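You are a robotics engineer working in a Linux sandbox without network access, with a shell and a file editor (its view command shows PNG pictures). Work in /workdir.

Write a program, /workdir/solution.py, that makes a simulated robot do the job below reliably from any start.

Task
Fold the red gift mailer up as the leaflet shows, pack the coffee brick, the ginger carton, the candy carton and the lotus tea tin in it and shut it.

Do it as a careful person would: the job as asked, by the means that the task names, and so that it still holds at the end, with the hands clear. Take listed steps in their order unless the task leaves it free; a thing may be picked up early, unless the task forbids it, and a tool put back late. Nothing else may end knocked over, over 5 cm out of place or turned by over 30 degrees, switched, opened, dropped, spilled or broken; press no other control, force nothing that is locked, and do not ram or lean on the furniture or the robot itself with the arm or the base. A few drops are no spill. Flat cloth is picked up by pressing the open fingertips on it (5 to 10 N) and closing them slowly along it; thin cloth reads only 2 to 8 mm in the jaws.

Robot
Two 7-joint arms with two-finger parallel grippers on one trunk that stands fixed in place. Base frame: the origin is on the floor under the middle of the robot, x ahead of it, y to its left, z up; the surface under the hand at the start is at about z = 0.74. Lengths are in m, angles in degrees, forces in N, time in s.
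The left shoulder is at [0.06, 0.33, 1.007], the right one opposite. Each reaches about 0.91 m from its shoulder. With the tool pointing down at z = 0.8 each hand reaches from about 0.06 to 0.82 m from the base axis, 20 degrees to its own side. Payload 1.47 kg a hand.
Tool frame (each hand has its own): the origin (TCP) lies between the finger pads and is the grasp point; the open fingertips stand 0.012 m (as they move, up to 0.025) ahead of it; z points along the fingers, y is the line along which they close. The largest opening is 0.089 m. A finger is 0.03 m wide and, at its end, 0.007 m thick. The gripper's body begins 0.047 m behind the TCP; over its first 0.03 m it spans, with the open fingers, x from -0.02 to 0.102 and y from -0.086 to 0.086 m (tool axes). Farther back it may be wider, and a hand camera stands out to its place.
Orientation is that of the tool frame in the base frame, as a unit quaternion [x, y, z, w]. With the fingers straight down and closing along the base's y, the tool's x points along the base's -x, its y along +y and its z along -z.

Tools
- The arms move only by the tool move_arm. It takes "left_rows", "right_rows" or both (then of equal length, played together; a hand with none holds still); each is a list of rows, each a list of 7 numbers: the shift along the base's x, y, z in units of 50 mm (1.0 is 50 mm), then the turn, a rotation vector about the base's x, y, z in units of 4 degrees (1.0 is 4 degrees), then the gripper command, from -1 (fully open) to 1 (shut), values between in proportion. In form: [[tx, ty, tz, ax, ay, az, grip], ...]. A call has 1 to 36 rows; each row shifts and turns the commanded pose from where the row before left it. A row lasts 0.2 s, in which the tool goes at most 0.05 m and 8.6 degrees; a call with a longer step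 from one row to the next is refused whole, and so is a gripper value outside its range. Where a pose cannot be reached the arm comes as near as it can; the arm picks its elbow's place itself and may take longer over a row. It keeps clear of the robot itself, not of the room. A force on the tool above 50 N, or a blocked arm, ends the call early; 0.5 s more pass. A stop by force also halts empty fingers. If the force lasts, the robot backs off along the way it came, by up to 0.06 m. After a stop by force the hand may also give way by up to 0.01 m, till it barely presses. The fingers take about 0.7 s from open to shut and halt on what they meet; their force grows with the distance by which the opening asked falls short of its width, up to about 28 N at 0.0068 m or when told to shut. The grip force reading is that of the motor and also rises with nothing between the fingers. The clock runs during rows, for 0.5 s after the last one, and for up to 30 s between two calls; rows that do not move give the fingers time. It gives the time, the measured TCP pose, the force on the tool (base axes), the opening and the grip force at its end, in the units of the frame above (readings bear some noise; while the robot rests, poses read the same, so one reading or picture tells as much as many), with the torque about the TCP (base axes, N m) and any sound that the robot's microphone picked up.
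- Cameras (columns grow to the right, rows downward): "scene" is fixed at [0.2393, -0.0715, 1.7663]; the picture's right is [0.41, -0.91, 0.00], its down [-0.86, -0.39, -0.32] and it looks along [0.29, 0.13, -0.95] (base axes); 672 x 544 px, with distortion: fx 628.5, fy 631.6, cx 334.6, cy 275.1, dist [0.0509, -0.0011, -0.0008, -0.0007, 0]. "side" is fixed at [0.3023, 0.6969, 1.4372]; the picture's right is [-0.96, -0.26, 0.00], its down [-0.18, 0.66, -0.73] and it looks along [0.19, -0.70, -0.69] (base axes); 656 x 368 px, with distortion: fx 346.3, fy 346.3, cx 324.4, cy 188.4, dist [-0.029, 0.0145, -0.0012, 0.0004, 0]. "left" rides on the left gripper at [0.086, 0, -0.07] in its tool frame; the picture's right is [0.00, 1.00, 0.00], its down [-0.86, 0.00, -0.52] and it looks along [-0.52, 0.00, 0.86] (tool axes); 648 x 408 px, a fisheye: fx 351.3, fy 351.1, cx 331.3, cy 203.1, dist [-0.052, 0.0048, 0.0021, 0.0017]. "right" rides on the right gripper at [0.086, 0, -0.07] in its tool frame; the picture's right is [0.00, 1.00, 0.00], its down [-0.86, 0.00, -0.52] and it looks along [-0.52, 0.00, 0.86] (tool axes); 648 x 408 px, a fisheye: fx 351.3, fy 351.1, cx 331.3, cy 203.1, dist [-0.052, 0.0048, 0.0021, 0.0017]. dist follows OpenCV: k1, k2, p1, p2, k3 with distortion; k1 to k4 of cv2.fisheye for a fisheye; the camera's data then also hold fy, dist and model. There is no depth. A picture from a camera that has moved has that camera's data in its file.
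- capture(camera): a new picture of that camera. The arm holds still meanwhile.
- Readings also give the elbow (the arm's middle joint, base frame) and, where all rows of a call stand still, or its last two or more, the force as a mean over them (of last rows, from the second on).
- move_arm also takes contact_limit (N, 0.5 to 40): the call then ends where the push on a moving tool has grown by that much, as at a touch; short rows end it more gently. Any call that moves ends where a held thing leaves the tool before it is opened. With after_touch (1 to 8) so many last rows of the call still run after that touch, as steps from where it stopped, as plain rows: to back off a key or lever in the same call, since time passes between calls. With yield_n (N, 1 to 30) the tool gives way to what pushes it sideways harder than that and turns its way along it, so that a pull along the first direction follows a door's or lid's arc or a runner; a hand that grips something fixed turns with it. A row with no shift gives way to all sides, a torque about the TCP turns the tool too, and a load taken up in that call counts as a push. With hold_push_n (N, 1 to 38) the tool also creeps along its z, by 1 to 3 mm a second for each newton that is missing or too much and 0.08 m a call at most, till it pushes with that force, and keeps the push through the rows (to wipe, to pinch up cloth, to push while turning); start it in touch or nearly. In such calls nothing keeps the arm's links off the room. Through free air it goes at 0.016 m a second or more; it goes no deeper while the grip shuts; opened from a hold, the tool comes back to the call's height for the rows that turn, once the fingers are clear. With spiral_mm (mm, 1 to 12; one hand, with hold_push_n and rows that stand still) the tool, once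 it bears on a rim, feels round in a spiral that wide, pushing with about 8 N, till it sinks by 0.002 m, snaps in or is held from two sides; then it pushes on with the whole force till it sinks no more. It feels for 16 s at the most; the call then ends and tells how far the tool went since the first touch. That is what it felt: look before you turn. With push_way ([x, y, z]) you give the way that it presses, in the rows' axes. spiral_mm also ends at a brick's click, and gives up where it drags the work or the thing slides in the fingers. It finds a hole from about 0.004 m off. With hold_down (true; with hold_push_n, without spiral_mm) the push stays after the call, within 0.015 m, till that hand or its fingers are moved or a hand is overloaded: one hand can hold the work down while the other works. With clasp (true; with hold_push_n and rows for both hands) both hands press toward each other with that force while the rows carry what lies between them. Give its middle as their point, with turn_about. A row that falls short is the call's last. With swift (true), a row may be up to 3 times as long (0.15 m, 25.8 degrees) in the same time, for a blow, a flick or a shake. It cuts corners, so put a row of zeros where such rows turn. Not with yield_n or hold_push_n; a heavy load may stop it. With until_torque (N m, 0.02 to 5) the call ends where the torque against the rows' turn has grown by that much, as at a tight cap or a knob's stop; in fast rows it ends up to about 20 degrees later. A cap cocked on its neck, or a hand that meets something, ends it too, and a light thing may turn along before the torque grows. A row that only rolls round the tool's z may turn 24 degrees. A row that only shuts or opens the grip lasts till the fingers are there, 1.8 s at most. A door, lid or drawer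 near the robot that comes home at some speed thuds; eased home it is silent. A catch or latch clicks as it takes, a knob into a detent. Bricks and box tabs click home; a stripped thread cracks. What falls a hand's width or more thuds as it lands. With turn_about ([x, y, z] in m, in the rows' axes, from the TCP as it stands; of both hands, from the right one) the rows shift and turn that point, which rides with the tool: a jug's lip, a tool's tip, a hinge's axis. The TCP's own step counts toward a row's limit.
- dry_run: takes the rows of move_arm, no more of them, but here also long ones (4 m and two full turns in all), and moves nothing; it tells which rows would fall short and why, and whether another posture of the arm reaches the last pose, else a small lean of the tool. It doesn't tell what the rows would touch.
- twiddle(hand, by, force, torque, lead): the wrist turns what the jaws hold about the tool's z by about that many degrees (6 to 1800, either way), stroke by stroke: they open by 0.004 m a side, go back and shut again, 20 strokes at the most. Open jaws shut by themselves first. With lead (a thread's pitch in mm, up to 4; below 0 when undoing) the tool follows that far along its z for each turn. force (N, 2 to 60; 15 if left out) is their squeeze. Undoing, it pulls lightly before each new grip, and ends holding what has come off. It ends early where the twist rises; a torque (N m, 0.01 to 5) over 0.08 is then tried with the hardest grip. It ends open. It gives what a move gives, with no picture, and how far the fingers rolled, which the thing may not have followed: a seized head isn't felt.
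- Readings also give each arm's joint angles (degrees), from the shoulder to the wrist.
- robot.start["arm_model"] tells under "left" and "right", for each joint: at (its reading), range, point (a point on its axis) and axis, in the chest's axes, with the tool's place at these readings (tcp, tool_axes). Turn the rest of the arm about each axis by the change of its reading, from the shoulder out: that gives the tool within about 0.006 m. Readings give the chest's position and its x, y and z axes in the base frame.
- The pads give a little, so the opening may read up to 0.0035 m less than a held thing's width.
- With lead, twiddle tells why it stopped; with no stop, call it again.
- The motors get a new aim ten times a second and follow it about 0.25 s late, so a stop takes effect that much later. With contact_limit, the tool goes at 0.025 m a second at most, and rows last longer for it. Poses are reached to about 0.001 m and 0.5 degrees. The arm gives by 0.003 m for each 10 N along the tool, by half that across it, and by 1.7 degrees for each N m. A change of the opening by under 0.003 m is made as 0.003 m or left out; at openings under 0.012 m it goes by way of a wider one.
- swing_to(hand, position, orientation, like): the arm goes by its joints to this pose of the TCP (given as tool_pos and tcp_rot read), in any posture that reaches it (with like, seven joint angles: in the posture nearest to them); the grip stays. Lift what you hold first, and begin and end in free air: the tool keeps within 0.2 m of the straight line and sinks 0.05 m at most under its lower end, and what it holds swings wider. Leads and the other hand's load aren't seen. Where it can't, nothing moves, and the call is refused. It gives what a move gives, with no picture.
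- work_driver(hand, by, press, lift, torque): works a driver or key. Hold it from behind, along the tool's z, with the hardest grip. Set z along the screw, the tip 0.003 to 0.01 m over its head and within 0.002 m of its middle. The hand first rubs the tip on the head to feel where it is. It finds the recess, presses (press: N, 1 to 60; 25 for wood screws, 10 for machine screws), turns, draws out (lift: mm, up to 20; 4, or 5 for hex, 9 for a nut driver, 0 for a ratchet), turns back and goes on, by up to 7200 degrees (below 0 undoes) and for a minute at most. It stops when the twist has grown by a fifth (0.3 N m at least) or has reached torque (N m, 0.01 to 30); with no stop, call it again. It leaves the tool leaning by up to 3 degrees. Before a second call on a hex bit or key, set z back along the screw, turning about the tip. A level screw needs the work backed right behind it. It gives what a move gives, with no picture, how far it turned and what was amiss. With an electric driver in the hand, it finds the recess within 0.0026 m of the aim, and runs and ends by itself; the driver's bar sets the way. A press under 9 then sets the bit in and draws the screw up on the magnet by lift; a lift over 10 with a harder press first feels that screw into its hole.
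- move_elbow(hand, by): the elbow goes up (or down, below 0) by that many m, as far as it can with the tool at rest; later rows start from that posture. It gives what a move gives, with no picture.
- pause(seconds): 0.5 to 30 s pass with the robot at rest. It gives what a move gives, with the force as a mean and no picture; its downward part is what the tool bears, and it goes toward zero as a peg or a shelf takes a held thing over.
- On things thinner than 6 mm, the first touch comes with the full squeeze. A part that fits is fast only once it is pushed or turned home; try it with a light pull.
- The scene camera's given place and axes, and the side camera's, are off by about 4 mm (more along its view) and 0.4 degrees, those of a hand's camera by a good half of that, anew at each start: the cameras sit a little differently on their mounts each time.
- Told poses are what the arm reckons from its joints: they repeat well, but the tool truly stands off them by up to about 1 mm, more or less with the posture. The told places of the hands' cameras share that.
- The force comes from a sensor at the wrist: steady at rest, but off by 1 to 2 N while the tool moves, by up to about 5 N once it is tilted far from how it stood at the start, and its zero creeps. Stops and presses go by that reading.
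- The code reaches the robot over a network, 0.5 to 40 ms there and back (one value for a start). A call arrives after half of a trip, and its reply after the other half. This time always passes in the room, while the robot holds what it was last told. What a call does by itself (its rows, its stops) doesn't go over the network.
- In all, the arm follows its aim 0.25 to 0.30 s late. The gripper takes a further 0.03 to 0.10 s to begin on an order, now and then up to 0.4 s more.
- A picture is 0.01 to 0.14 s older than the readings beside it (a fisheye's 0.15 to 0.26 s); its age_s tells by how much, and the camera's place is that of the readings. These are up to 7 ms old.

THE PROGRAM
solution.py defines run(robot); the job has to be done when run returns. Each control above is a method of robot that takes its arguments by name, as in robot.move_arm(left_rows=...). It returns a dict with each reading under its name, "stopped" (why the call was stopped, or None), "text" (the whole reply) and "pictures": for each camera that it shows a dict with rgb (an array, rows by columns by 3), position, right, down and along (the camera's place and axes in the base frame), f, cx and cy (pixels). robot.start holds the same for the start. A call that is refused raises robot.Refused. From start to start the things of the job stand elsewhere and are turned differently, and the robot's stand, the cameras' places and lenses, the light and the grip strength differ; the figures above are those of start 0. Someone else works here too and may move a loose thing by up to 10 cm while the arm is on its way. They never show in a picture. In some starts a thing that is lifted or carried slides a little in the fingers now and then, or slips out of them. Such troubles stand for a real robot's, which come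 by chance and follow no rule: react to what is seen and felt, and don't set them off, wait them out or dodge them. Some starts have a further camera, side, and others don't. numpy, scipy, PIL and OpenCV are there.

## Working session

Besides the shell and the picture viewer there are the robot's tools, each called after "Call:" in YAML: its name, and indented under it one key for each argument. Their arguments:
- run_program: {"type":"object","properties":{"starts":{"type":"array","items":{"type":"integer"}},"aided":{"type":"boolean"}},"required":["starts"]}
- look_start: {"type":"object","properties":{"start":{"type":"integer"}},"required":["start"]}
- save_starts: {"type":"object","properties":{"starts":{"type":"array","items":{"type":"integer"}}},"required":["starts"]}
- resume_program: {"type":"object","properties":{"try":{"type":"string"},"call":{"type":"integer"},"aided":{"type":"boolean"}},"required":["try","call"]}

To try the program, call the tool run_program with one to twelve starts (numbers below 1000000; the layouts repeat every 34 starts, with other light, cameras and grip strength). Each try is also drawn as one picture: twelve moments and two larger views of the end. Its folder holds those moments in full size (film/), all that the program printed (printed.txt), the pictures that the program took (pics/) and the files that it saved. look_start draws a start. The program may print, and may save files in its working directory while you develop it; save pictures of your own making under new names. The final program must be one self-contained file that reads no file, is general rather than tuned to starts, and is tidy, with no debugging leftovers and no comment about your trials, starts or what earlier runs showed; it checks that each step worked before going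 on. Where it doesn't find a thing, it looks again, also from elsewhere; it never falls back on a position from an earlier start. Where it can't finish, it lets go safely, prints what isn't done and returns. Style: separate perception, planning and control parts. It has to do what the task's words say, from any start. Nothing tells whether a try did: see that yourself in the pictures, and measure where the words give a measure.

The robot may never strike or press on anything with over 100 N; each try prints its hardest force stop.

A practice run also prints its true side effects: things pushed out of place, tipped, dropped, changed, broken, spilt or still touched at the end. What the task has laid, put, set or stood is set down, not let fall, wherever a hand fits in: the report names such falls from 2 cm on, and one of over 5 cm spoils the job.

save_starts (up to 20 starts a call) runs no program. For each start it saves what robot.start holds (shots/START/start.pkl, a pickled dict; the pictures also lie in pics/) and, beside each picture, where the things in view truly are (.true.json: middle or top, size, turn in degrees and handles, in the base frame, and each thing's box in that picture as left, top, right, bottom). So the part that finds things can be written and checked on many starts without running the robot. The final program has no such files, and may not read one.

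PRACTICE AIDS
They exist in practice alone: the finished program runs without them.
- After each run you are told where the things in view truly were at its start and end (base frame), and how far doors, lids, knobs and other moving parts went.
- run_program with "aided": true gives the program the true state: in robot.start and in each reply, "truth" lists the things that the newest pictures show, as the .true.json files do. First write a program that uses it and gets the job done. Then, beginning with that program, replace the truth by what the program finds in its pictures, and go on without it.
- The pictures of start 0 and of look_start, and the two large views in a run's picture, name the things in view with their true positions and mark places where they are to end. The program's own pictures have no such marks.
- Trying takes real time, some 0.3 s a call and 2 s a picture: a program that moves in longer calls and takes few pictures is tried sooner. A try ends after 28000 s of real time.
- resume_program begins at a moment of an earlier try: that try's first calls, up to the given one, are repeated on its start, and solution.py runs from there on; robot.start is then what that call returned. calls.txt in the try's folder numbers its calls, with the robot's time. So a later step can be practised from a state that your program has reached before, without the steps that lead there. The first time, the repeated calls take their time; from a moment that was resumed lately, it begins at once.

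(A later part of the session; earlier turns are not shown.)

View /workdir/runs/093_start178/film.png

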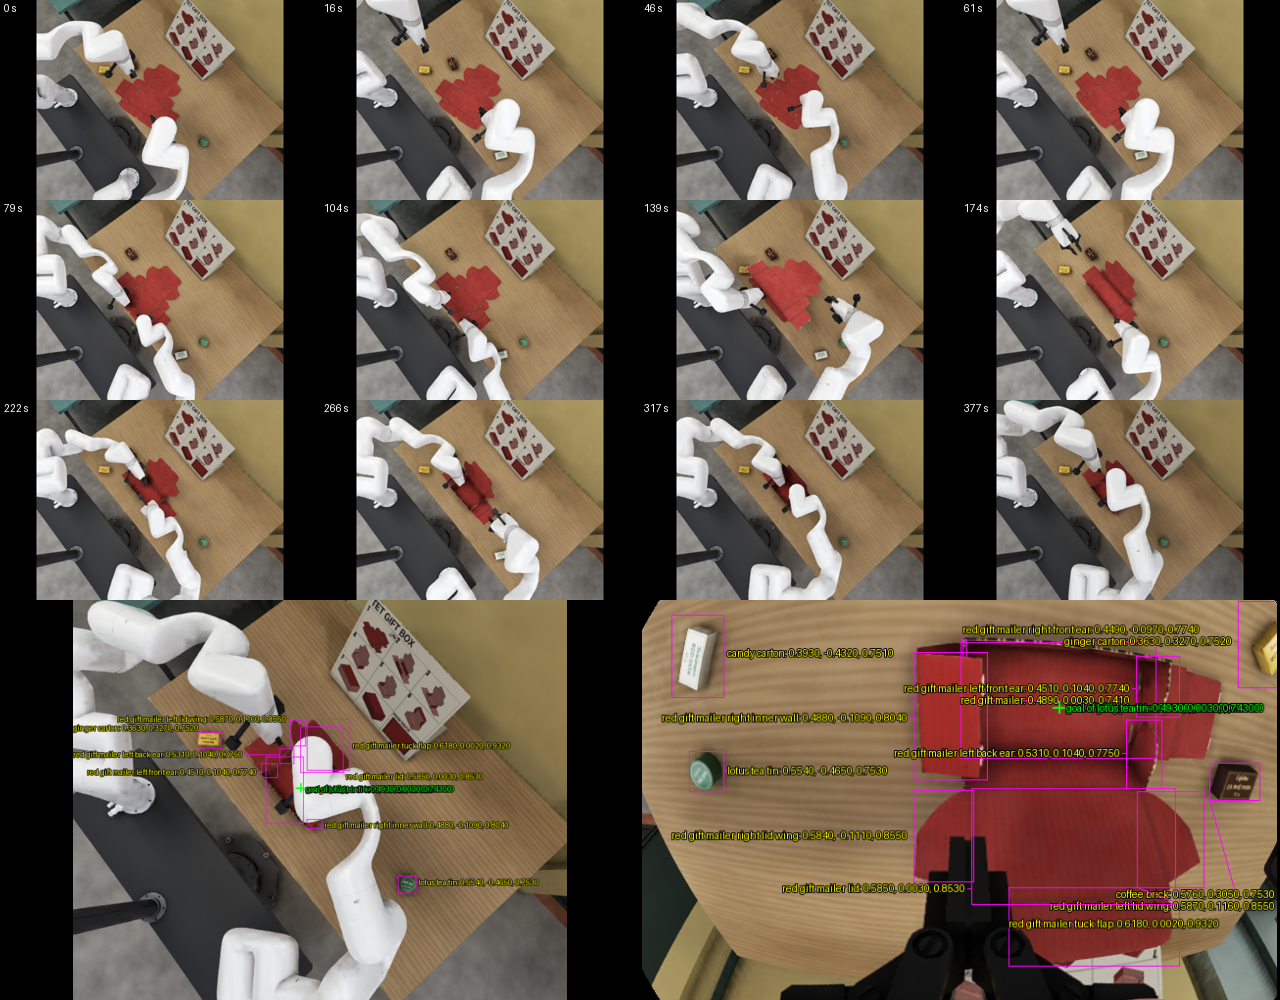

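```bash
cd /workdir && cat src/f_fold.py
```

```text
# ======================================================================================
# Planning: folding the tray
# ======================================================================================

SET_TIME = 6.0
HANGING = on_table(430, 0, -90)
HELD = 88.0
WALLS = {"front": 6, "back": 6, "lid": 5}


def before(box, side):
    """A hand's place for looking at the mailer from the front."""
    return box @ tool((side * 220, -90, 230), leaning(side * 22), -Y)


def beside(box, side):
    """A hand's place for looking down on the mailer from its side."""
    return box @ tool((side * 230, -10, 260), leaning(side * 40), -side * X)


def ear_pinch(side):
    return tool((side * (EAR_X + 13), -89, MID), -side * X, -Y, CARD)


def wall_pinch(side, wide):
    """A grip on the flat front wall from its free edge; a wide one leans away from the other hand."""
    if wide:
        return tool((side * 58, -91, MID), (-side * sin(24), cos(24), 0), -side * X, CARD)
    return tool((side * 28, -91, MID), Y, -side * X, CARD)


def wing_pinch(side):
    return tool((side * 112, 200, MID), (-side * cos(12), -sin(12), 0), Y, CARD)


def on_front(box, side, angle, wide=False):
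    return box @ folded("front", {"front": angle}) @ wall_pinch(side, wide)


def lift_ear(arms, eyes, box, side):
    """Catch a front ear's edge with one pad and bend the ear up, while the other hand holds the blank down."""
    def pad(x, z, lean=4.0):
        return box @ tool((side * x, -86, z), leaning(side * lean), -Y, 60, (0, -side * 30)), 60

    def holder(z):
        return box @ tool((-side * 45, -86, z), leaning(-side * 20), -Y, 0, (0, side * 4.4)), 0

    other = -side
    arms.move({other: [holder(40)], side: [pad(162, 40)]})
    arms.move({other: [holder(5)], side: [pad(162, 2)]}, pace=12, settle=1)
    arms.press(other, 16)
    require(apart(eyes.find_mailer(eyes.look(*SIDES, scene=True)).box, box) < 14, "the blank is not where it was")
    free, x, z = arms.force(side), 162.0, 2.0
    while (arms.force(side) - free)[2] < 0.6 and z > -3:
        z -= 0.8
        arms.go(side, pad(x, z), settle=2)
    while side * (arms.force(side) - free) @ box[:3, 0] < 5.5:
        x -= 1.5
        if x < 140:
            raise Trouble("the pad missed the ear's edge")
        arms.go(side, pad(x, z), settle=2)
    edge = apply(inverse(box) @ arms.pose(side), (0, -side * 30, finger_reach(60))) * (side, 1, 1)
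    load = edge[0] - x
    arms.go(side, *(pad(edge[0] - EAR_LENGTH * (1 - cos(a)) - load * cos(a),
                        z + (edge[2] - z) * min(1, a / 10) + (EAR_LENGTH - load) * sin(a), 4 + a / 4)
                    for a in steps(0, 42, 2)), settle=1)
    arms.go(side, pad(165, 36, 14), pace=12)


def pinch_ear(arms, box, side):
    def ramp(x, z):
        return box @ tool((side * x, -86, z), leaning(side * 35), -Y, 40, (0, -side * 20)), 40

    grip = box @ folded(("front ear", side), {("front ear", side): 55}) @ ear_pinch(side)
    arms.go(side, ramp(165, 12))
    arms.go(side, ramp(163, 5), ramp(118, 5), (grip, 14), pace=7)
    arms.pinch([side], "a front ear")


def raise_front(arms, box, side):
    """Raise the front wall by its pinched ear, hand the wall over and flatten the ear again."""
    def on_ear(angle):
        return box @ folded(("front ear", side), {("front ear", side): 55, "front": angle}) @ ear_pinch(side)

    other = -side
    arms.lift_off(other)
    arms.go(other, (backed(on_front(box, other, 80), 110), 30))
    arms.go(side, *map(on_ear, steps(0, 64, 5)))
    note("wall up")
    arms.go(other, backed(on_front(box, other, 64), 50), on_front(box, other, 64), pace=20)
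    arms.pinch([other], "the front wall")
    note("handover")
    arms.grip({side: 30})
    arms.go(side, on_ear(64) @ shift(x=55, z=-20))

    def flatten(x, y, z=18):
        return box @ tool((side * x, y, z), leaning(side * 10), -Y, 0, (15, 0)), 0

    arms.move({other: [on_front(box, other, a) for a in (72, 80, 88)],
               side: [flatten(160, 0, 90), flatten(145, -15, 50), flatten(145, -15)]})
    arms.go(side, flatten(147, -60), flatten(145, -82), pace=14)
    note("ear flat")
    arms.go(side, flatten(147, -50), flatten(200, -30, 110))


def set_front(arms, eyes, side):
    """Draw the blank straight by its pinched front wall and bend that well past upright so that it stays up."""
    box = on_table(np.clip(eyes.mailer.box[0, 3], NEAREST, TRAY[0, 3]), 0, -90)
    eyes.mailer = Mailer(box, {**eyes.mailer.angles, "front": 75})
    arms.go(side, on_front(box, side, 88), pace=20)
    arms.go(side, *(on_front(box, side, a) for a in steps(88, 140, 6)))
    arms.wait(SET_TIME)
    note("front over")
    arms.go(side, *(on_front(box, side, a) for a in steps(140, 84, 8)))


def raise_back(arms, eyes, goal, side):
    """Let the blank hang by its front wall, take a wing and fold the back wall while setting it down at the goal."""
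    def on_wing(where, angle, lead):
        return where @ folded("lid", {"back": angle, "lid": lead}) @ wing_pinch(side)

    other, start, box, height, held = -side, eyes.mailer.box, HANGING, 210, 60
    ready = box @ tool((side * 230, 150, 290), leaning(side * 40), Y)
    arms.go(side, ready @ turn(Z, side * -170), ready @ turn(Z, side * -85), ready)
    lifting = ((start, 3, 70), (start, 20, held), (start, 90, held), (box, height, held))
    arms.move({other: [on_front(raised(where, lift), other, angle) for where, lift, angle in lifting],
               side: [(ready, 60)]}, settle=2)
    for _ in range(3):
        require(arms.holds(other), "the blank slipped out of the fingers")
        slope, back = eyes.find_slope(eyes.look(*SIDES, scene=True), box, height, held)
        grip = on_wing(tipped(box, height, slope), back, -2)
        arms.go(side, raised(backed(grip, 110), 60), backed(grip, 60))
        arms.go(side, grip, pace=20)
        note("at wing")
        arms.grip({side: 0})
        if arms.holds(side):
            break
        arms.go(side, (backed(grip, 60), 60), raised(backed(grip, 110), 60), ready, settle=2)
    require(arms.holds(side), "the fingers missed a lid wing")
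    paths = {side: [], other: []}
    for angle in steps(0, 100, 5):
        share = min(1.0, (1 - cos(angle)) / 0.5)
        where = blend(box, goal, share)
        lift = np.interp(angle, (0, 15, 65), (height, height - 30, 0))
        paths[other].append(on_front(raised(where, lift), other, np.interp(angle, (0, 40, 80, 100), (held, 98, 98, 76))))
        paths[side].append(on_wing(tipped(where, lift + 1, slope * max(0, 1 - angle / 35)), angle, min(angle / 2, 8)))
    eyes.mailer = Mailer(goal, {"front": 75, "back": 10})
    arms.move(paths, carrying=True)
    note("back up")
    require(all(map(arms.holds, SIDES)), "the blank slipped out of the fingers")


def set_back(arms, box, side):
    """Bend the back wall well past upright so that it stays up; the lid is bent back out of the way."""
    def on_wing(angle, slope):
        return box @ folded("lid", {"back": angle, "lid": slope - angle}) @ wing_pinch(side)

    other = -side
    arms.go(side, on_wing(106, 115), on_wing(112, 122))
    arms.grip({other: 24})
    clear = backed(on_front(box, other, 76), 50)
    arms.go(other, clear, *(shift(*box[:3, :3] @ (other * x, -30, z)) @ clear for x, z in ((30, 0), (130, 20))))
    arms.go(side, *(on_wing(a, np.interp(a, (112, 122, 146), (122, 130, 108))) for a in steps(112, 146, 4)))
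    arms.wait(SET_TIME)
    note("back over",['scene','side'])
    arms.go(side, *(on_wing(a, np.interp(a, (110, 146), (84, 108))) for a in steps(146, 110, 8)))
    arms.grip({side: 60})
    arms.go(side, backed(on_wing(100, 78), 70))
    note("released",['scene','side'])


def take_front(arms, box, side):
    """Pinch the standing front wall from above."""
    grip = on_front(box, side, HELD - 4, True)
    arms.go(side, (backed(grip, 55), 45))
    arms.go(side, grip, pace=25)
    arms.pinch([side], "the front wall")
    arms.go(side, on_front(box, side, HELD, True))


def leave(arms, side, gap=30):
    arms.grip({side: gap})
    arms.go(side, backed(arms.aim[side], 65))


def fold_ears(arms, box, side):
    """Sweep a fingertip round the two ears of one side while the other hand holds the front wall."""
    def back(angle):
        z = np.interp(angle, (-25, 50, 140), (20, 34, 26))
        tip = apply(folded(("back ear", side), {"back": 80, ("back ear", side): angle}), (side * 146, 81, 0))
        corner = np.interp(angle, (60, 110), (15, -15)), 0
        return box @ tool((tip[0], tip[1], z), leaning(side * 48), -Y, 0, corner), 0

    def front(angle, z=20):
        tip = apply(folded(("front ear", side), {"front": HELD, ("front ear", side): angle}), (side * 146, -80, 0))
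        corner = np.interp(angle, (60, 110), (-15, 15)), side * 7
        return box @ tool((tip[0], tip[1], z), leaning(side * 12), -Y, 0, corner), 0

    def outside(waypoint, x, z):
        return shift(*box[:3, :3] @ (side * x, 0, z)) @ waypoint[0], 0

    arms.go(side, outside(back(-25), 70, 70), outside(back(-25), 10, 10), back(-25))
    arms.go(side, *map(back, steps(-25, 158, 10)))
    arms.wait(3)
    note("back ear",['side','scene'])
    arms.go(side, *map(back, steps(158, 60, 20)), outside(back(60), 60, 60), outside(front(-35), 30, 70), front(-35))
    arms.go(side, *map(front, steps(-35, 158, 10)))
    arms.wait(3)
    note("front ear")
    arms.go(side, *map(front, steps(158, 70, 20)), front(70, 90))
    note("ears",['side','scene'])


def take_back(arms, box, side, angle, goal):
    """Pinch a back ear and draw the back wall up by it."""
    grip = box @ tool((side * (EAR_X + 1), 33, 30), -Z, -Y, CARD)
    arms.go(side, (raised(grip, 60), 40), settle=1)
    arms.go(side, grip, pace=25)
    arms.pinch([side], "a back ear")
    crease = apply(box, (0, WALL_Y, MID))
    arms.go(side, *(turn(box[:3, 0], (goal - angle) * share, crease) @ grip for share in (0.5, 1)), pace=5, settle=1)


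def take_ears(arms, box, side):
    """Pinch both ears of one side together."""
    grip = box @ tool((side * EAR_X, 0, 21), -Z, -Y, CARD)
    arms.go(side, (raised(grip, 65), 40), settle=1)
    arms.go(side, grip, pace=25, settle=1)
    arms.grip({side: 12})
    arms.pinch([side], "the ears")


def square_walls(arms, eyes, side):
    """Push the pinched ears down, which draws the front and back walls upright."""
    angles = eyes.mailer.angles
    for _ in range(5):
        lacking = min(89 - (angles["front"] + angles["back"]) / 2, 91.5 - max(angles["front"], angles["back"]))
        if lacking < 1.3:
            break
        arms.go(side, raised(arms.aim[side], -0.9 * lacking - 1), pace=4, settle=1)
        note("pushed")
        expected = {wall: angles[wall] + 0.8 * lacking for wall in ("front", "back")}
        angles = eyes.find_mailer(eyes.look(*SIDES, scene=True), {"front": 4, "back": 4, "lid": 3}, expected).angles
    arms.relax(side)
    note("relaxed", ["side", "scene"])


def straddle(box, side, inner, outer, z):
    """The fingers astride a side wall, with their pads this far from the mailer's middle."""
    return box @ tool((side * (inner + outer) / 2, -5, z), -Z, -Y, outer - inner), outer - inner


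def roll_side(arms, box, side):
    """Tilt the mailer to get a finger under a side wall, raise the wall and roll it over the ears."""
    def finger(x, z, lean, gap=0.0, y=-12.0):
        """The finger nearer the mailer's middle, placed by the back of its tip."""
        return box @ tool((side * x, y, z), leaning(side * lean), -Y, gap, (0, side * (gap / 2 + 7))), gap

    def under(angle):
        return finger(SIDE_X + 102 * cos(angle), 102 * sin(angle), np.interp(angle, (20, 90), (50, 15)))

    def over(angle):
        lean, gap = np.interp(angle, (0, 70), (15, 0)), np.interp(angle, (10, 70), (0, 56))
        return finger(SIDE_X - 4 - 43 * sin(angle), 62 + 43 * cos(angle), lean, gap, -5)

    def tilted(angle):
        return box @ turn(Y, -side * angle, -side * SIDE_X * X) @ inverse(box) @ holding

    other = -side
    holding = arms.aim[other]
    arms.move({other: [tilted(3), tilted(9)], side: [finger(260, 90, 35), finger(255, 25, 50)]})
    arms.go(side, finger(245, 16, 50), finger(208, 16, 50), pace=20)
    note("under")
    arms.move({other: [tilted(a) for a in (6, 3, 1, 0)], side: [under(a) for a in (16, 24, 30, 36)]})
    arms.go(side, *map(under, steps(36, 90, 8)), *map(over, steps(0, 90, 10)))
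    wall("over", side)


def regather_side(arms, box, side):
    """Get the fingers round a side wall that has sprung part way open, and stand it up."""
    def swung(angle):
        pose, gap = straddle(box, side, 63, 119, 62)
        return box @ turn(Y, side * angle, side * SIDE_X * X) @ inverse(box) @ pose, gap

    arms.go(side, straddle(box, side, 80, 136, 110), (backed(swung(45)[0], 45), 56))
    arms.go(side, *map(swung, (45, 30, 15, 0)), pace=15)


def latch_side(arms, box, side):
    """Draw the inner wall down and stroke it until its two tabs click into the floor; tells whether they did."""
    def go(*places, **options):
        arms.go(side, *(straddle(box, side, *place) for place in places), **options)

    clicks = arms.clicks + 2
    go((63, 119, 52), (65, 109, 48), (68, 108, 36), (73, 108, 20), (76, 108, 6), pace=8)
    go((80, 106, 6), (84, 105.5, 6), (88, 105, 7), (92, 105, 8), settle=1)
    wall("nearly", side)
    arms.grip({side: 0})
    wall("pinched", side)
    arms.go(side, straddle(box, side, 100, 109, 9)[0], pace=4, settle=1)
    wall("drawn", side)
    go((98, 112, 9), settle=3)
    wall("eased", side)
    go((99, 113, 3), pace=2, settle=2)
    wall("stroked", side)
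    go((86, 114, 5), settle=1)
    wall("opened", side)
    go((86, 114, 78))
    seat_side(arms, box, side)
    wall("seated", side)
    return arms.clicks >= clicks


def seat_side(arms, box, side):
    """Press on a rolled wall's top until its tabs are home."""
    def tip(z):
        return box @ tool((side * 99, -5, z), -Z, -Y), 0

    arms.go(side, tip(78), tip(70), settle=2)
    free, z = arms.force(side), 62
    while (arms.force(side) - free)[2] < 22 and z > 44:
        z -= 3
        arms.go(side, tip(z), pace=4, settle=1)
    arms.go(side, tip(78))


def fold_side(arms, box, side):
    roll_side(arms, box, side)
    for attempt in range(4):
        with suppress(Trouble):
            if attempt:
                print(f"The {NAME[side]} side wall has not clicked home yet.")
                regather_side(arms, box, side)
            if latch_side(arms, box, side):
                return
    raise Stuck("the tabs of a side wall did not click home")


def on_side(box, side, z=32):
    return box @ tool((side * 100, -5, z), -Z, -Y, 9)


def take_side(arms, box, side):
    """Pinch a finished side wall from above."""
    arms.go(side, (on_side(box, side, 78), 30), settle=1)
    arms.go(side, on_side(box, side), pace=25)
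    arms.pinch([side], "a side wall", 9)


def draw_mailer(arms, eyes, goal, side):
    """Slide the folded tray, with what is in it, to a place by its pinched side wall and let go."""
    for name, place in eyes.goods.items():
        if eyes.mailer.contains(place[:3, 3]):
            eyes.goods[name] = goal @ inverse(eyes.mailer.box) @ place
    eyes.mailer.box = goal
    arms.go(side, on_side(goal, side), pace=15, settle=1)
    leave(arms, side)


def look_over(arms, eyes, loose, expected=None):
    """Stand back with both hands and see how the mailer stands."""
    box = eyes.mailer.box
    arms.stand({LEFT: beside(box, LEFT), RIGHT: before(box, RIGHT)})
    views = eyes.look(*SIDES, scene=True)
    eyes.find_mailer(views, loose, expected)
    return views


def rolled(side):
    return {(panel, side): 90 for panel in ("outer", "strip", "inner", "front ear", "back ear")}


def stand_ready(arms):
    """Bring the hands into the postures in which they fold the front and back walls."""
    for side, posture in ((LEFT, ELBOW_WIDE), (RIGHT, ELBOW_OUT)):
        arms.stand({side: FACING @ tool((side * 200, 420, 200), -Z, -Y)}, posture)


def fold_front_wall(arms, eyes):
    lay_blank(arms, eyes)
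    keep("laid")
    box = eyes.mailer.box
    stand_ready(arms)
    lift_ear(arms, eyes, box, RIGHT)
    note("ear lifted")
    pinch_ear(arms, box, RIGHT)
    note("ear pinched")
    raise_front(arms, box, RIGHT)
    set_front(arms, eyes, LEFT)


def fold_back_wall(arms, eyes):
    if not arms.holds(LEFT):
        grip = on_front(eyes.mailer.box, LEFT, eyes.mailer.angles["front"] + 4)
        stand_ready(arms)
        arms.go(LEFT, (halfway(arms.aim[LEFT], backed(grip, 110), LEFT), 45), backed(grip, 110), backed(grip, 55))
        arms.go(LEFT, grip, pace=20)
        arms.pinch([LEFT], "the front wall")
        note("retaken")
        set_front(arms, eyes, LEFT)
    raise_back(arms, eyes, TRAY, RIGHT)
    set_back(arms, TRAY, RIGHT)
    arms.go(RIGHT, raised(arms.aim[RIGHT], 40))
    eyes.mailer = Mailer(TRAY @ shift(y=-12), {"front": 77, "back": 75, "lid": -10})
    look_over(arms, eyes, {"front": 8, "back": 8, "lid": 10, ("front ear", RIGHT): 10})
    require(min(eyes.mailer.angles["front"], eyes.mailer.angles["back"]) > 55, "a wall did not stay up")


def turn_ears_in(arms, eyes):
    box = eyes.mailer.box
    take_front(arms, box, LEFT)
    fold_ears(arms, box, RIGHT)
    arms.stand({RIGHT: beside(box, RIGHT)})
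    take_front(arms, box, RIGHT)
    leave(arms, LEFT)
    fold_ears(arms, box, LEFT)
    leave(arms, RIGHT)
    ears = [(ear, side) for ear in ("front ear", "back ear") for side in SIDES]
    views = look_over(arms, eyes, {**WALLS, **dict.fromkeys(ears, 4)}, {"front": 80, "back": 68, **dict.fromkeys(ears, 86)})
    note("ears done", ["side", "scene"])
    require(all(likeliest(views, eyes.mailer, ear, (86, 20, 0)) == 86 for ear in ears), "an ear did not stay in")


def fold_right_side(arms, eyes):
    mailer = eyes.mailer
    take_back(arms, mailer.box, RIGHT, mailer.angles["back"], mailer.angles["front"] + 1)
    note("back taken", ["side", "scene"])
    box = eyes.find_mailer(eyes.look(*SIDES, scene=True), WALLS, {"back": mailer.angles["front"]}).box
    take_ears(arms, box, LEFT)
    note("ears pinched", ["side", "scene"])
    leave(arms, RIGHT)
    arms.stand({RIGHT: beside(box, RIGHT)})
    square_walls(arms, eyes, LEFT)
    fold_side(arms, eyes.mailer.box, RIGHT)
    eyes.mailer.angles.update(rolled(RIGHT), front=89, back=89)


def fold_left_side(arms, eyes):
    box = eyes.mailer.box
    take_side(arms, box, RIGHT)
    leave(arms, LEFT)
    fold_side(arms, box, LEFT)
    eyes.mailer.angles.update(rolled(LEFT))
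    draw_mailer(arms, eyes, PACKING, RIGHT)
    arms.stand({side: before(PACKING, side) for side in SIDES})
    views = eyes.look(*SIDES, scene=True)
    mailer = eyes.find_mailer(views, {"lid": 8})
    note("tray", ["side", "scene"])
    require(all(likeliest(views, mailer, ("outer", side), (90, 45, 10)) == 90 for side in SIDES), "a side wall sprang open")
```

```bash
cd /workdir && awk '{printf "%s:%s:%s ", $1,$2,substr($4,1,2)} END{print ""}' runs/093_start169/calls.txt | cut -c1000-; echo; cat src/e_blank.py
```

```text
:sw 91:131.8:sw 92:131.8:ca 93:131.8:ca 94:131.9:ca 95:133.6:mo 96:134.7:mo 97:139.9:mo 98:141.5:mo 99:142.6:mo 100:144.9:mo 101:145.7:sw 102:146.5:sw 103:146.5:ca 104:146.6:ca 105:146.6:ca 106:148.4:mo 107:149.5:mo 108:152.5:mo 109:153.3:mo 110:154.3:mo 111:155.6:mo 112:156.4:sw 113:157.2:sw 114:157.2:ca 115:157.3:ca 116:157.3:ca 117:159.3:mo 118:160.1:mo 119:160.9:sw 120:161.8:sw 121:161.9:ca 122:161.9:ca 123:161.9:ca 124:165.0:mo 125:165.0:ca 126:165.0:ca 127:168.6:mo 128:168.6:ca 129:168.7:ca 130:171.6:mo 131:172.8:sw 132:174.0:mo 133:174.9:sw 134:176.5:mo 135:178.0:mo 136:180.2:mo 137:180.2:ca 138:180.3:ca 139:180.3:ca 140:181.7:mo 141:182.8:mo 142:184.0:mo 143:185.2:mo 144:186.4:mo 145:187.5:mo 146:188.7:mo 147:189.9:mo 148:191.1:mo 149:192.2:mo 150:197.2:mo 151:198.4:mo 152:199.6:mo 153:202.3:mo 154:203.5:mo 155:204.7:mo 156:207.4:mo 157:210.6:mo 158:212.6:mo 159:214.0:mo 160:215.2:mo 161:216.1:mo 162:219.1:mo 163:220.9:mo 164:222.4:mo 165:223.2:mo 166:225.7:mo 167:232.2:pa 168:234.2:mo 169:240.1:mo 170:242.9:mo 171:242.9:ca 172:243.0:ca 173:243.0:ca 174:245.7:mo 175:246.8:mo 176:248.4:mo 177:253.6:mo 178:254.6:mo 179:255.7:mo 180:257.5:mo 181:259.9:mo 182:266.4:pa 183:268.0:mo 184:270.2:mo 185:272.0:mo 186:272.8:mo 187:276.1:mo 188:277.0:sw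 189:277.8:sw 190:277.8:ca 191:277.8:ca 192:277.9:ca 193:280.0:mo 194:281.2:mo 195:282.8:mo 196:283.6:mo 197:286.8:mo 198:291.1:mo 199:294.6:pa 200:298.0:mo 201:302.6:mo 202:306.1:pa 203:308.9:mo 204:311.9:mo 205:313.0:sw 206:314.9:mo 207:316.2:mo 208:317.6:mo 209:318.4:mo 210:319.8:mo 211:320.7:mo 212:324.1:mo 213:328.5:mo 214:332.0:pa 215:335.4:mo 216:340.0:mo 217:343.5:pa 218:345.4:mo 219:346.6:mo 220:347.6:mo 221:350.7:mo 222:351.6:sw 223:352.7:sw 224:352.7:ca 225:352.8:ca 226:352.8:ca 227:355.2:mo 228:356.4:mo 229:357.8:mo 230:359.5:mo 231:359.5:ca 232:359.6:ca 233:359.6:ca 234:363.2:mo 235:364.6:mo 236:365.9:mo 237:367.1:mo 238:368.5:mo 239:369.4:mo 240:372.6:mo 241:373.7:sw 242:375.1:mo 243:375.1:ca 244:375.1:ca 245:375.2:ca 246:376.6:mo 247:376.6:ca 248:376.6:ca 249:376.7:ca 250:378.0:mo 251:381.3:mo 252:382.5:mo 253:383.8:mo 254:387.6:mo 255:390.0:mo 256:391.6:mo 257:392.7:mo 258:393.9:mo 259:395.5:mo 260:397.3:mo 261:398.2:mo 262:399.2:mo 263:400.6:mo 264:402.0:mo 265:402.9:mo 266:403.9:mo 267:404.9:mo 268:405.9:mo 269:407.0:mo 270:408.0:mo 271:408.9:mo 272:410.3:mo 273:411.7:mo 274:412.7:mo 275:414.6:mo 276:415.8:mo 277:418.0:mo 278:421.8:mo 279:424.2:mo 280:425.7:mo 281:427.1:mo 282:428.3:mo 283:429.9:mo 284:431.6:mo 285:432.6:mo 286:433.6:mo 287:435.0:mo 288:436.3:mo 289:437.3:mo 290:438.3:mo 291:439.3:mo 292:440.2:mo 293:441.0:mo 294:442.4:mo 295:443.6:mo 296:444.5:mo 297:446.9:mo 298:447.9:sw 299:448.9:sw 300:448.9:ca 301:449.0:ca 302:449.0:ca 303:450.6:mo 304:451.8:mo 305:452.7:sw 306:454.3:mo 307:454.3:ca 308:455.7:mo 309:457.4:mo 310:458.4:mo 311:459.5:mo 312:459.6:ca 313:461.0:mo 314:461.0:ca 315:462.5:mo 316:464.2:mo 317:466.0:mo 318:468.3:mo 319:468.4:ca 320:468.4:ca 321:468.5:ca 322:471.9:mo 323:474.3:mo 324:475.4:mo 325:476.4:mo 326:477.4:mo 327:481.0:mo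 328:481.0:ca 329:484.2:mo 330:485.4:mo 331:486.6:mo 332:487.6:sw 333:490.2:mo 334:490.2:ca 335:491.6:mo 336:493.4:mo 337:494.8:mo 338:497.3:mo 339:497.3:ca 340:497.4:ca 341:497.5:ca 342:500.8:mo 343:503.3:mo 344:504.5:mo 345:505.4:mo 346:506.4:mo 347:508.4:mo 348:508.4:ca 349:511.6:mo 350:512.8:mo 351:514.1:mo 352:515.0:sw 353:516.6:mo 354:516.6:ca 355:518.0:mo 356:520.0:mo 357:521.4:mo 358:523.9:mo 359:524.0:ca 360:524.0:ca 361:524.1:ca 362:528.0:mo 363:530.5:mo 364:531.6:mo 365:532.6:mo 366:533.6:mo 367:537.2:mo 368:537.2:ca 369:540.4:mo 370:541.6:mo 371:542.7:mo 372:543.7:sw 373:545.7:mo 374:545.7:ca 375:547.1:mo 376:549.1:mo 377:551.0:mo 378:554.0:mo 379:554.0:ca 380:554.1:ca 381:554.1:ca 382:558.1:mo 383:560.5:mo 384:561.6:mo 385:562.6:mo 386:563.6:mo 387:567.2:mo 388:567.2:ca 389:570.4:mo 390:573.2:mo 391:574.2:sw 392:575.3:sw 393:575.3:ca 394:575.4:ca 395:575.4:ca 396:577.9:mo 397:579.9:mo 398:581.3:mo 399:584.2:mo 400:586.9:sw 401:590.3:mo 402:591.3:mo 403:592.5:mo 404:593.8:mo 405:597.2:mo 406:601.7:pa 407:603.5:mo 408:604.9:mo 409:605.9:mo 410:606.9:mo 411:609.6:mo 412:612.4:sw 413:615.3:mo 414:616.2:sw 415:618.4:mo 416:620.4:mo 417:621.8:mo 418:624.8:mo 419:627.2:mo 420:628.4:mo 421:631.6:mo 422:633.7:mo 423:635.1:mo 424:636.3:mo 425:639.7:mo 426:642.4:mo 427:644.2:mo 428:645.4:mo 429:648.0:mo 430:649.5:mo 431:652.3:mo 432:653.9:mo 433:654.9:mo 434:656.7:mo 435:661.2:pa 436:662.2:mo 437:665.0:mo 438:667.7:mo 439:668.8:sw 440:670.1:sw 441:672.5:mo 442:672.5:ca 443:672.5:ca 444:672.6:ca 445:674.8:mo 



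# ======================================================================================
# Planning: making room and laying the blank straight
# ======================================================================================

FACING = on_table(0, 0, -90)
PIVOT = np.array([0.0, 45.0, 0.0])
TURNING_RADIUS = 253.0
NEAREST = 420.0
TRAY = on_table(500, 0, -90)
PACKING = on_table(535, 0, -90)


def overview(side):
    return FACING @ tool((side * 260, 420, 370), leaning(0, 10), -Y, FULL_GAP)


def survey(arms, eyes):
    """Look over the whole table with both hands from three heights."""
    arms.move({side: [(overview(side), FULL_GAP)] for side in SIDES})
    arms.stand({side: overview(side) for side in SIDES})
    views = eyes.look(*SIDES, scene=True)
    for stand in (lambda side: tool((side * 240, 520, 300), leaning(side * 28), -side * X, FULL_GAP),
                  lambda side: tool((side * 170, 480, 240), -Z, (side * 0.35, -0.94, 0), FULL_GAP)):
        arms.move({side: [FACING @ stand(side)] for side in SIDES}, settle=1)
        views += eyes.look(*SIDES)
    eyes.read_table(views)
    for name in GOODS:
        if name not in eyes.goods:
            seek_goods(arms, eyes, name, RIGHT)


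def working_place(table):
    """Where the blank lies straight before the robot, on the table and free to turn past the leaflet."""
    edge = GRID[np.argmax(table.from_edge(GRID[:, 0] * (1, 0, 1)) > 0), 0, 0]
    x = max(edge + 135, NEAREST)
    while x > edge and table.from_leaflet(apply(on_table(x, 0, -90), PIVOT[None]))[0] < TURNING_RADIUS + 15:
        x -= CELL
    return on_table(x, 0, -90)


def next_stroke(box, goal):
    """Where one stroke takes the blank: first to the goal's turning point, then round it."""
    pivot = apply(goal, PIVOT)
    angle = wrap(yaw_of(goal) - yaw_of(box))
    angle *= 1 / np.ceil(abs(angle) / 62 + 1e-9) if np.linalg.norm(apply(box, PIVOT) - pivot) < 35 else 0
    return on_table(*pivot[:2], yaw_of(box) + angle) @ shift(*-PIVOT)


def between(box, goal, share):
    return blend(box @ shift(*PIVOT), goal @ shift(*PIVOT), share) @ shift(*-PIVOT)


def ground_needed(box, goal):
    """The cells that the blank sweeps on its way to the goal, and those where the hands work low."""
    ground = np.zeros(GRID.shape[:2], np.uint8)

    def cover_with(corners):
        cv2.fillPoly(ground, [np.round(cells_of(corners)[:, ::-1]).astype(np.int32)], 1)

    while apart(box, goal) > 1:
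        stroke = next_stroke(box, goal)
        for share in np.linspace(0, 1, 12):
            for face in MAILER_FACES[::2]:
                cover_with(apply(between(box, stroke, share), face.border))
        box = stroke
    for frame, half, near, far in ((goal, 245, -120, 290), (TRAY, 245, -120, 125), (TRAY, 360, -50, 15)):
        cover_with(apply(frame, [(-half, near, 0), (half, near, 0), (half, far, 0), (-half, far, 0)]))
    return ground > 0


def in_the_way(eyes, name, ground):
    cells = GRID[ground]
    return distance_to(cells, eyes.goods[name], GOODS[name]) < 12


def clear_ground(arms, eyes, ground):
    """Park the goods that lie on ground which is needed."""
    for _ in range(3):
        for name in GOODS:
            if name in eyes.goods and in_the_way(eyes, name, ground):
                side = side_of(eyes.goods[name])
                park(arms, eyes, name, ground)
                arms.go(side, raised(arms.aim[side], 60))
    if any(in_the_way(eyes, name, ground) for name in eyes.goods):
        raise Trouble("the goods could not be moved out of the way")


def slide_blank(arms, eyes, goal):
    """Press two fingertips on the blank and draw it one stroke toward the goal."""
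    def fingers(places, z):
        middle = yaw_of(between(box, stroke, 0.5))
        return {side: [(on_table(*apply(place, PIVOT)[:2], yaw_of(place) - middle - 90)
                        @ tool((side * 125, 0, z), leaning(side * 8), (-side * 0.5, -0.87, 0)), 0) for place in places]
                for side in SIDES}

    box = eyes.mailer.box
    stroke = next_stroke(box, goal)
    arms.grip(dict.fromkeys(SIDES, 0))
    arms.stand({side: path[0][0] for side, path in fingers([box], 170).items()})
    box = eyes.find_mailer(eyes.look(*SIDES, scene=True)).box
    if apart(box, goal) < 16:
        return True
    stroke = next_stroke(box, goal)
    arms.move(fingers([box], 12))
    arms.move(fingers([box], CARD - 1.5), pace=6, settle=1)
    note("pressing", ["scene"])
    way = [between(box, stroke, share) for share in steps(0, 1.1, 0.1)]
    arms.move(fingers(way, CARD - 1.5), pace=14, spin_pace=5, settle=1)
    note("drawn", ["scene"])
    arms.move(fingers([between(box, stroke, 1.1)], 40))
    eyes.mailer = Mailer(stroke)
    return False


def lay_blank(arms, eyes):
    for side in sorted(SIDES, key=lambda side: side * arms.pose(side)[1, 3], reverse=True):
        for posture in (ELBOW_UP, ELBOW_OUT):
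            arms.swing(side, FACING @ tool((side * 300, 520, 350), -Z, -side * X), posture)
    survey(arms, eyes)
    goal = working_place(eyes.table)
    log("goal", goal[:2, 3])
    clear_ground(arms, eyes, ground_needed(eyes.mailer.box, goal))
    if not any(slide_blank(arms, eyes, goal) for _ in range(16)):
        raise Trouble("the blank could not be laid straight")
    survey(arms, eyes)
```

View /workdir/runs/093_start169/film.png

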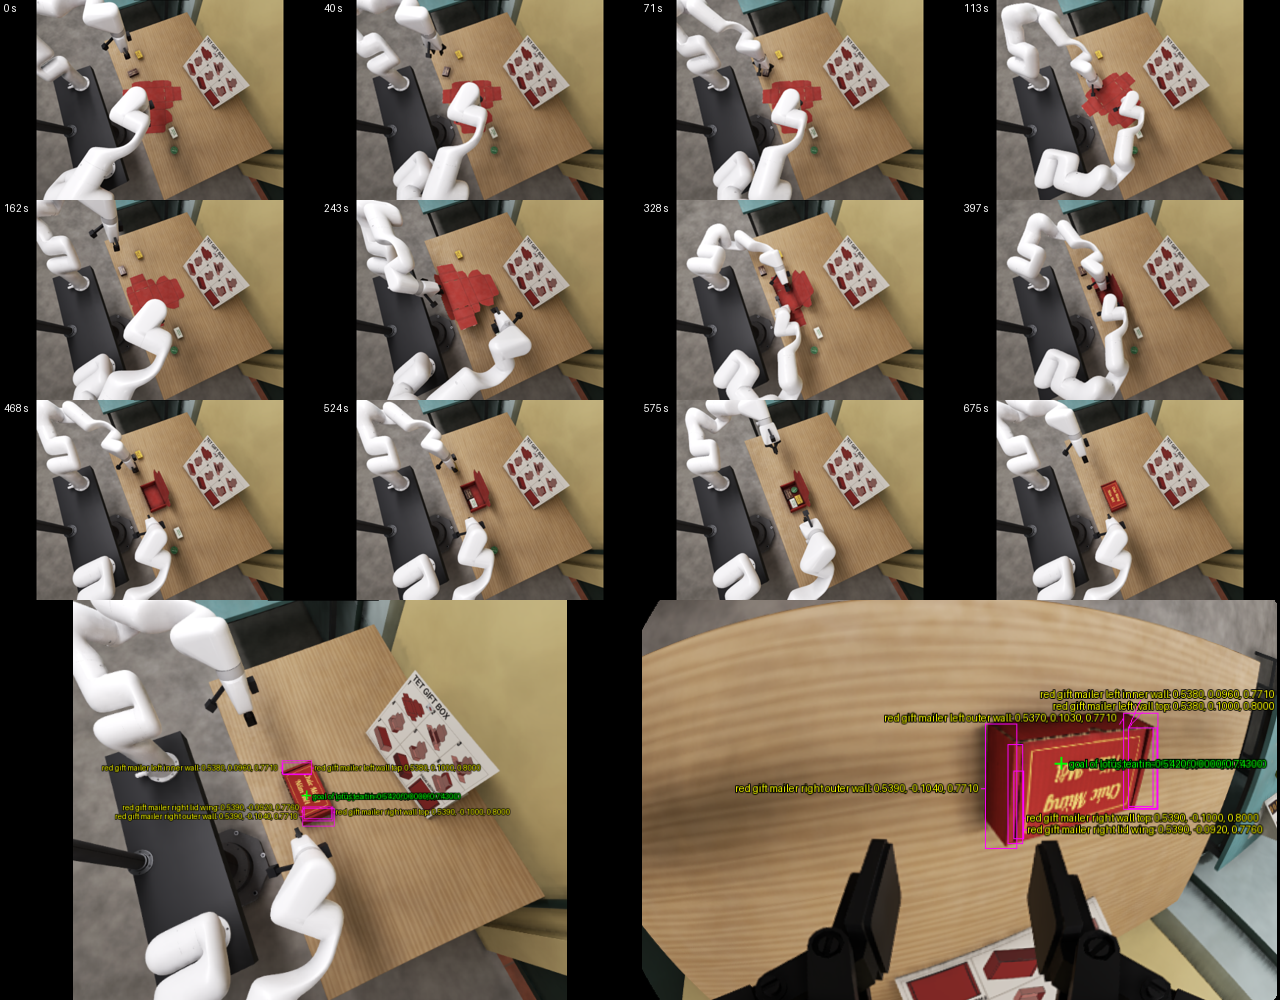

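```bash
cd /workdir && cat src/c_control.py; cat src/h_job.py; cat dev/mk.sh; cat dev/log.py
```

```text
# ======================================================================================
# Control
# ======================================================================================

# Joint angles from which an arm stays clear of its limits; the camera's bearing is added to the last one.
ELBOW_UP = (-10, 5, 10, 112, 0, 72, -180)
ELBOW_OUT = (-70, 60, 95, 125, -50, 70, -130)
ELBOW_WIDE = (-60, 88, 95, 115, -60, 80, -125)
ELBOW_LOW = (-81, 90, 116, 124, -48, 81, -132)


class Arms:
    """Moves the hands through tool poses and keeps track of what they were told."""

    def __init__(self, robot):
        self.robot = robot
        self.reading, self.clicks = robot.start, 0
        self.aim = {side: self.pose(side) for side in SIDES}
        self.asked = {side: self.gap(side) if self.gap(side) > 11 else 0.0 for side in SIDES}

    def pose(self, side):
        pose = shift(*np.multiply(self.reading[NAME[side] + "_tool_pos"], 1000))
        pose[:3, :3] = Rotation.from_quat(self.reading[NAME[side] + "_tcp_rot"]).as_matrix()
        return pose

    def gap(self, side):
        return 1000 * self.reading[NAME[side] + "_grip_width"]

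    def force(self, side):
        steady = self.reading.get(NAME[side] + "_mean force")
        return np.array(self.reading[NAME[side] + "_wrist_force"] if steady is None else steady)

    def _row(self, side, move=(0, 0, 0), spin=(0, 0, 0)):
        grip = np.clip(1 - 2 * self.asked[side] / FULL_GAP, -1, 1)
        return [*(float(v) / 50 for v in move), *(float(v) / 4 for v in spin), float(grip)]

    def _play(self, rows, **options):
        self.reading = self.robot.move_arm(**{NAME[side] + "_rows": rows[side] for side in rows}, **options)
        self.clicks += (self.reading.get("heard") or "").count("click")
        return self.reading["stopped"]

    def _rows(self, paths, pace, spin_pace, settle):
        """Rows for all hands, and for each row the number of the waypoint that it leads to."""
        rows, leads = {side: [] for side in paths}, []
        for index in range(max(map(len, paths.values()))):
            legs, count = {}, 1
            for side, path in paths.items():
                goal = path[min(index, len(path) - 1)]
                goal, self.asked[side] = goal if isinstance(goal, tuple) else (goal, self.asked[side])
                legs[side] = goal[:3, 3] - self.aim[side][:3, 3], rotation_between(self.aim[side], goal)
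                count = max(count, np.linalg.norm(legs[side][0]) / pace, np.linalg.norm(legs[side][1]) / spin_pace)
                self.aim[side] = goal
            count = int(np.ceil(count - 1e-6))
            leads += [index] * count
            for side, (move, spin) in legs.items():
                rows[side] += [self._row(side, move / count, spin / count)] * count
        for side in rows:
            rows[side] += [self._row(side)] * settle
        return rows, leads + leads[-1:] * settle

    def move(self, paths, pace=45.0, spin_pace=8.4, settle=0, carrying=False):
        """Play the hands' paths together; a waypoint is a pose or a (pose, opening) pair."""
        for attempt in range(3):
            rows, leads = self._rows(paths, pace, spin_pace, settle)
            for first in range(0, len(leads), 36):
                stopped = self._play({side: rows[side][first:first + 36] for side in rows})
                if stopped:
                    break
            else:
                goals = {side: [self.aim[side]] for side in paths}
                try:
                    return self._check_arrival(paths, settle)
                except Trouble:
                    if attempt:
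                        raise
                    paths = goals
                    continue
            self.aim.update({side: self.pose(side) for side in paths})
            if "left the tool" not in stopped:
                raise Trouble("a move was stopped: " + stopped)
            if carrying:
                raise Slipped(stopped)
            paths = {side: self._rest_of(side, path) for side, path in paths.items()}
        raise Trouble("a move was stopped again and again")

    def _rest_of(self, side, path):
        places = [(goal[0] if isinstance(goal, tuple) else goal)[:3, 3] for goal in path]
        return path[int(np.argmin(np.linalg.norm(places - self.aim[side][:3, 3], axis=1))):]

    def _check_arrival(self, sides, settled=False):
        """Make sure that the hands got there; a free hand at rest also shows where its aim truly lies."""
        for side in sides:
            pose = self.pose(side)
            miss = np.linalg.norm(pose[:3, 3] - self.aim[side][:3, 3])
            twist = np.linalg.norm(rotation_between(pose, self.aim[side]))
            if miss > 4 + 0.8 * np.linalg.norm(self.force(side)) or twist > 4:
                self.aim[side] = pose
                raise Trouble(f"the {NAME[side]} hand fell short of a pose by {miss:.0f} mm and {twist:.0f} degrees")
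            if settled and np.linalg.norm(self.force(side)) < 2.5:
                self.aim[side] = blend(self.aim[side], pose, 0.5)

    def go(self, side, *path, **options):
        self.move({side: list(path)}, **options)

    def feel(self, goals, newtons):
        """Go straight toward poses until a tool meets something; tells whether one did."""
        rows, leads = self._rows({side: [goal] for side, goal in goals.items()}, 4.0, 8.4, 0)
        for first in range(0, len(leads), 36):
            if self._play({side: rows[side][first:first + 36] for side in rows}, contact_limit=newtons):
                self.aim.update({side: self.pose(side) for side in goals})
                return True
        return False

    def grip(self, gaps):
        """Open or shut the fingers where the hands stand."""
        self.asked.update(gaps)
        self._play({side: [self._row(side)] * 2 for side in gaps})

    def holds(self, side, thickness=CARD):
        return -2 < self.gap(side) - thickness < 2.5

    def pinch(self, sides, what, thickness=CARD):
        """Shut the fingers on a part of the mailer and make sure that they have it."""
        self.grip(dict.fromkeys(sides, 0))
        require(all(self.holds(side, thickness) for side in sides), f"the fingers missed {what}")

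    def press(self, side, newtons, rows=8):
        """Bear down with the fingertips, and keep doing so while the other hand works."""
        self._play({side: [self._row(side)] * rows}, hold_push_n=newtons, push_way=[0.0, 0.0, -1.0], hold_down=True)
        self.aim[side] = self.pose(side)

    def lift_off(self, side):
        """End a press by rising clear of it."""
        self._play({side: [self._row(side, move=25 * Z)] * 2 + [self._row(side)]})
        self.aim[side] = self.pose(side)

    def swing(self, side, pose, posture=ELBOW_OUT):
        """Go to a pose through free air, into the posture nearest to the given one."""
        joints = (*posture[:6], posture[6] + bearing(pose, side))
        try:
            self.reading = self.robot.swing_to(
                hand=NAME[side], position=(pose[:3, 3] / 1000).tolist(),
                orientation=Rotation.from_matrix(pose[:3, :3]).as_quat().tolist(), like=[float(a) for a in joints])
        except self.robot.Refused:
            return self.go(side, pose)
        self.aim[side] = pose
        self._check_arrival([side])

    def stand(self, poses, posture=ELBOW_OUT):
        """Bring the hands to rest in free air, each in a good posture."""
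        self.move({side: [pose] for side, pose in poses.items()})
        for side, pose in poses.items():
            self.swing(side, pose, posture)

    def relax(self, side):
        """Take the strain out of an arm that bears on something."""
        self.go(side, shift(*(self.pose(side) - self.aim[side])[:3, 3]) @ self.aim[side], settle=1)

    def wait(self, seconds):
        self.reading = self.robot.pause(seconds=seconds)

    def withdraw(self):
        """Let go and back away upward; hands that point down first lower what they hold until it rests."""
        self.wait(0.5)
        self.aim = {side: self.pose(side) for side in SIDES}
        holding = [side for side in SIDES if self.gap(side) > self.asked[side] + 1.5]
        if holding:
            if all(self.aim[side][2, 2] < -0.6 for side in holding):
                drop = min(self.aim[side][2, 3] for side in holding) - TABLE - 25
                self.feel({side: raised(self.aim[side], -max(drop, 1)) for side in holding}, 4)
            self.grip({side: min(FULL_GAP, self.gap(side) + (6 if self.gap(side) > 30 else 20)) for side in holding})
        for side in SIDES:
            clear = backed(self.aim[side], 60)
            with suppress(Trouble):
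                self.go(side, clear, raised(clear, max(0, TABLE + 280 - clear[2, 3])), pace=15)


# ======================================================================================
# The job
# ======================================================================================

STEPS = {
    "fold the front wall up": fold_front_wall,
    "fold the back wall up": fold_back_wall,
    "turn the four ears in": turn_ears_in,
    "fold the right side wall": fold_right_side,
    "fold the left side wall": fold_left_side,
    **{f"pack the {name}": partial(pack, name=name) for name in SLOTS},
    "tuck the lid's flaps in": tuck_flaps_in,
    "press the lid shut": press_lid_shut,
}


def carry_out(arms, eyes, step):
    """Do a step, starting it anew from a fresh look if it goes wrong; tells whether it got done."""
    for attempt in range(4):
        try:
            if attempt and eyes.mailer and eyes.mailer.angles:
                arms.move({side: [halfway(arms.aim[side], before(eyes.mailer.box, side), side)] for side in SIDES})
                look_over(arms, eyes, WALLS)
            step(arms, eyes)
            return True
        except (Trouble, arms.robot.Refused) as trouble:
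            print("Trouble:", trouble)
            note("trouble", ["side", "scene"])
            arms.withdraw()
            if isinstance(trouble, Stuck):
                break
    return False


def run(robot):
    arms = Arms(robot)
    eyes = Eyes(robot, arms)
    for index, step in enumerate(STEPS.values()):
        if not carry_out(arms, eyes, step):
            print("Not done:", "; ".join(list(STEPS)[index:]))
            return
    print("The mailer is folded, packed and shut.")
#!/bin/sh
cd /workdir; cat src/[a-z]*.py dev/real.py > solution.py; printf 'def main(arms):\n' >> solution.py; sed 's/^/    /' >> solution.py; python -m py_compile solution.py
import sys,re,glob
# log.py run start [from-regex] [to-regex] ; env J=1 shows joints
import os
f=(glob.glob(f'runs/{sys.argv[1]}_*start{sys.argv[2]}/log.txt')+glob.glob(f'runs/{sys.argv[1]}_*start{sys.argv[2]}/printed.txt'))[0]; L=open(f).read().split('\n')
on=len(sys.argv)<4; out=[]
for l in L:
    if not on and re.search(sys.argv[3],l): on=True
    if not on: continue
    if l.startswith('     l F'):
        if not os.environ.get('J'): l=re.sub(r'( -?\d+){7}( \||$)',' ',l)
        out[-1]+=' ::'+re.sub(r' +',' ',l)
    elif 'the force on the tool changed by' in l: pass
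    else:
        l=re.sub(r'\["(left|right) joints allow.*','',l); l=re.sub(r'\(\[(.*?), (.*?), (.*?)\], (.*?), (.*?)\)',lambda m:'(%.0f %.0f %.0f %s/%s)'%(float(m[1])*1e3,float(m[2])*1e3,float(m[3])*1e3-741,m[4],m[5]),l); out.append(re.sub(r' +',' ',l)[:200])
    if len(sys.argv)>4 and re.search(sys.argv[4],l): break
print('\n'.join(out))
```

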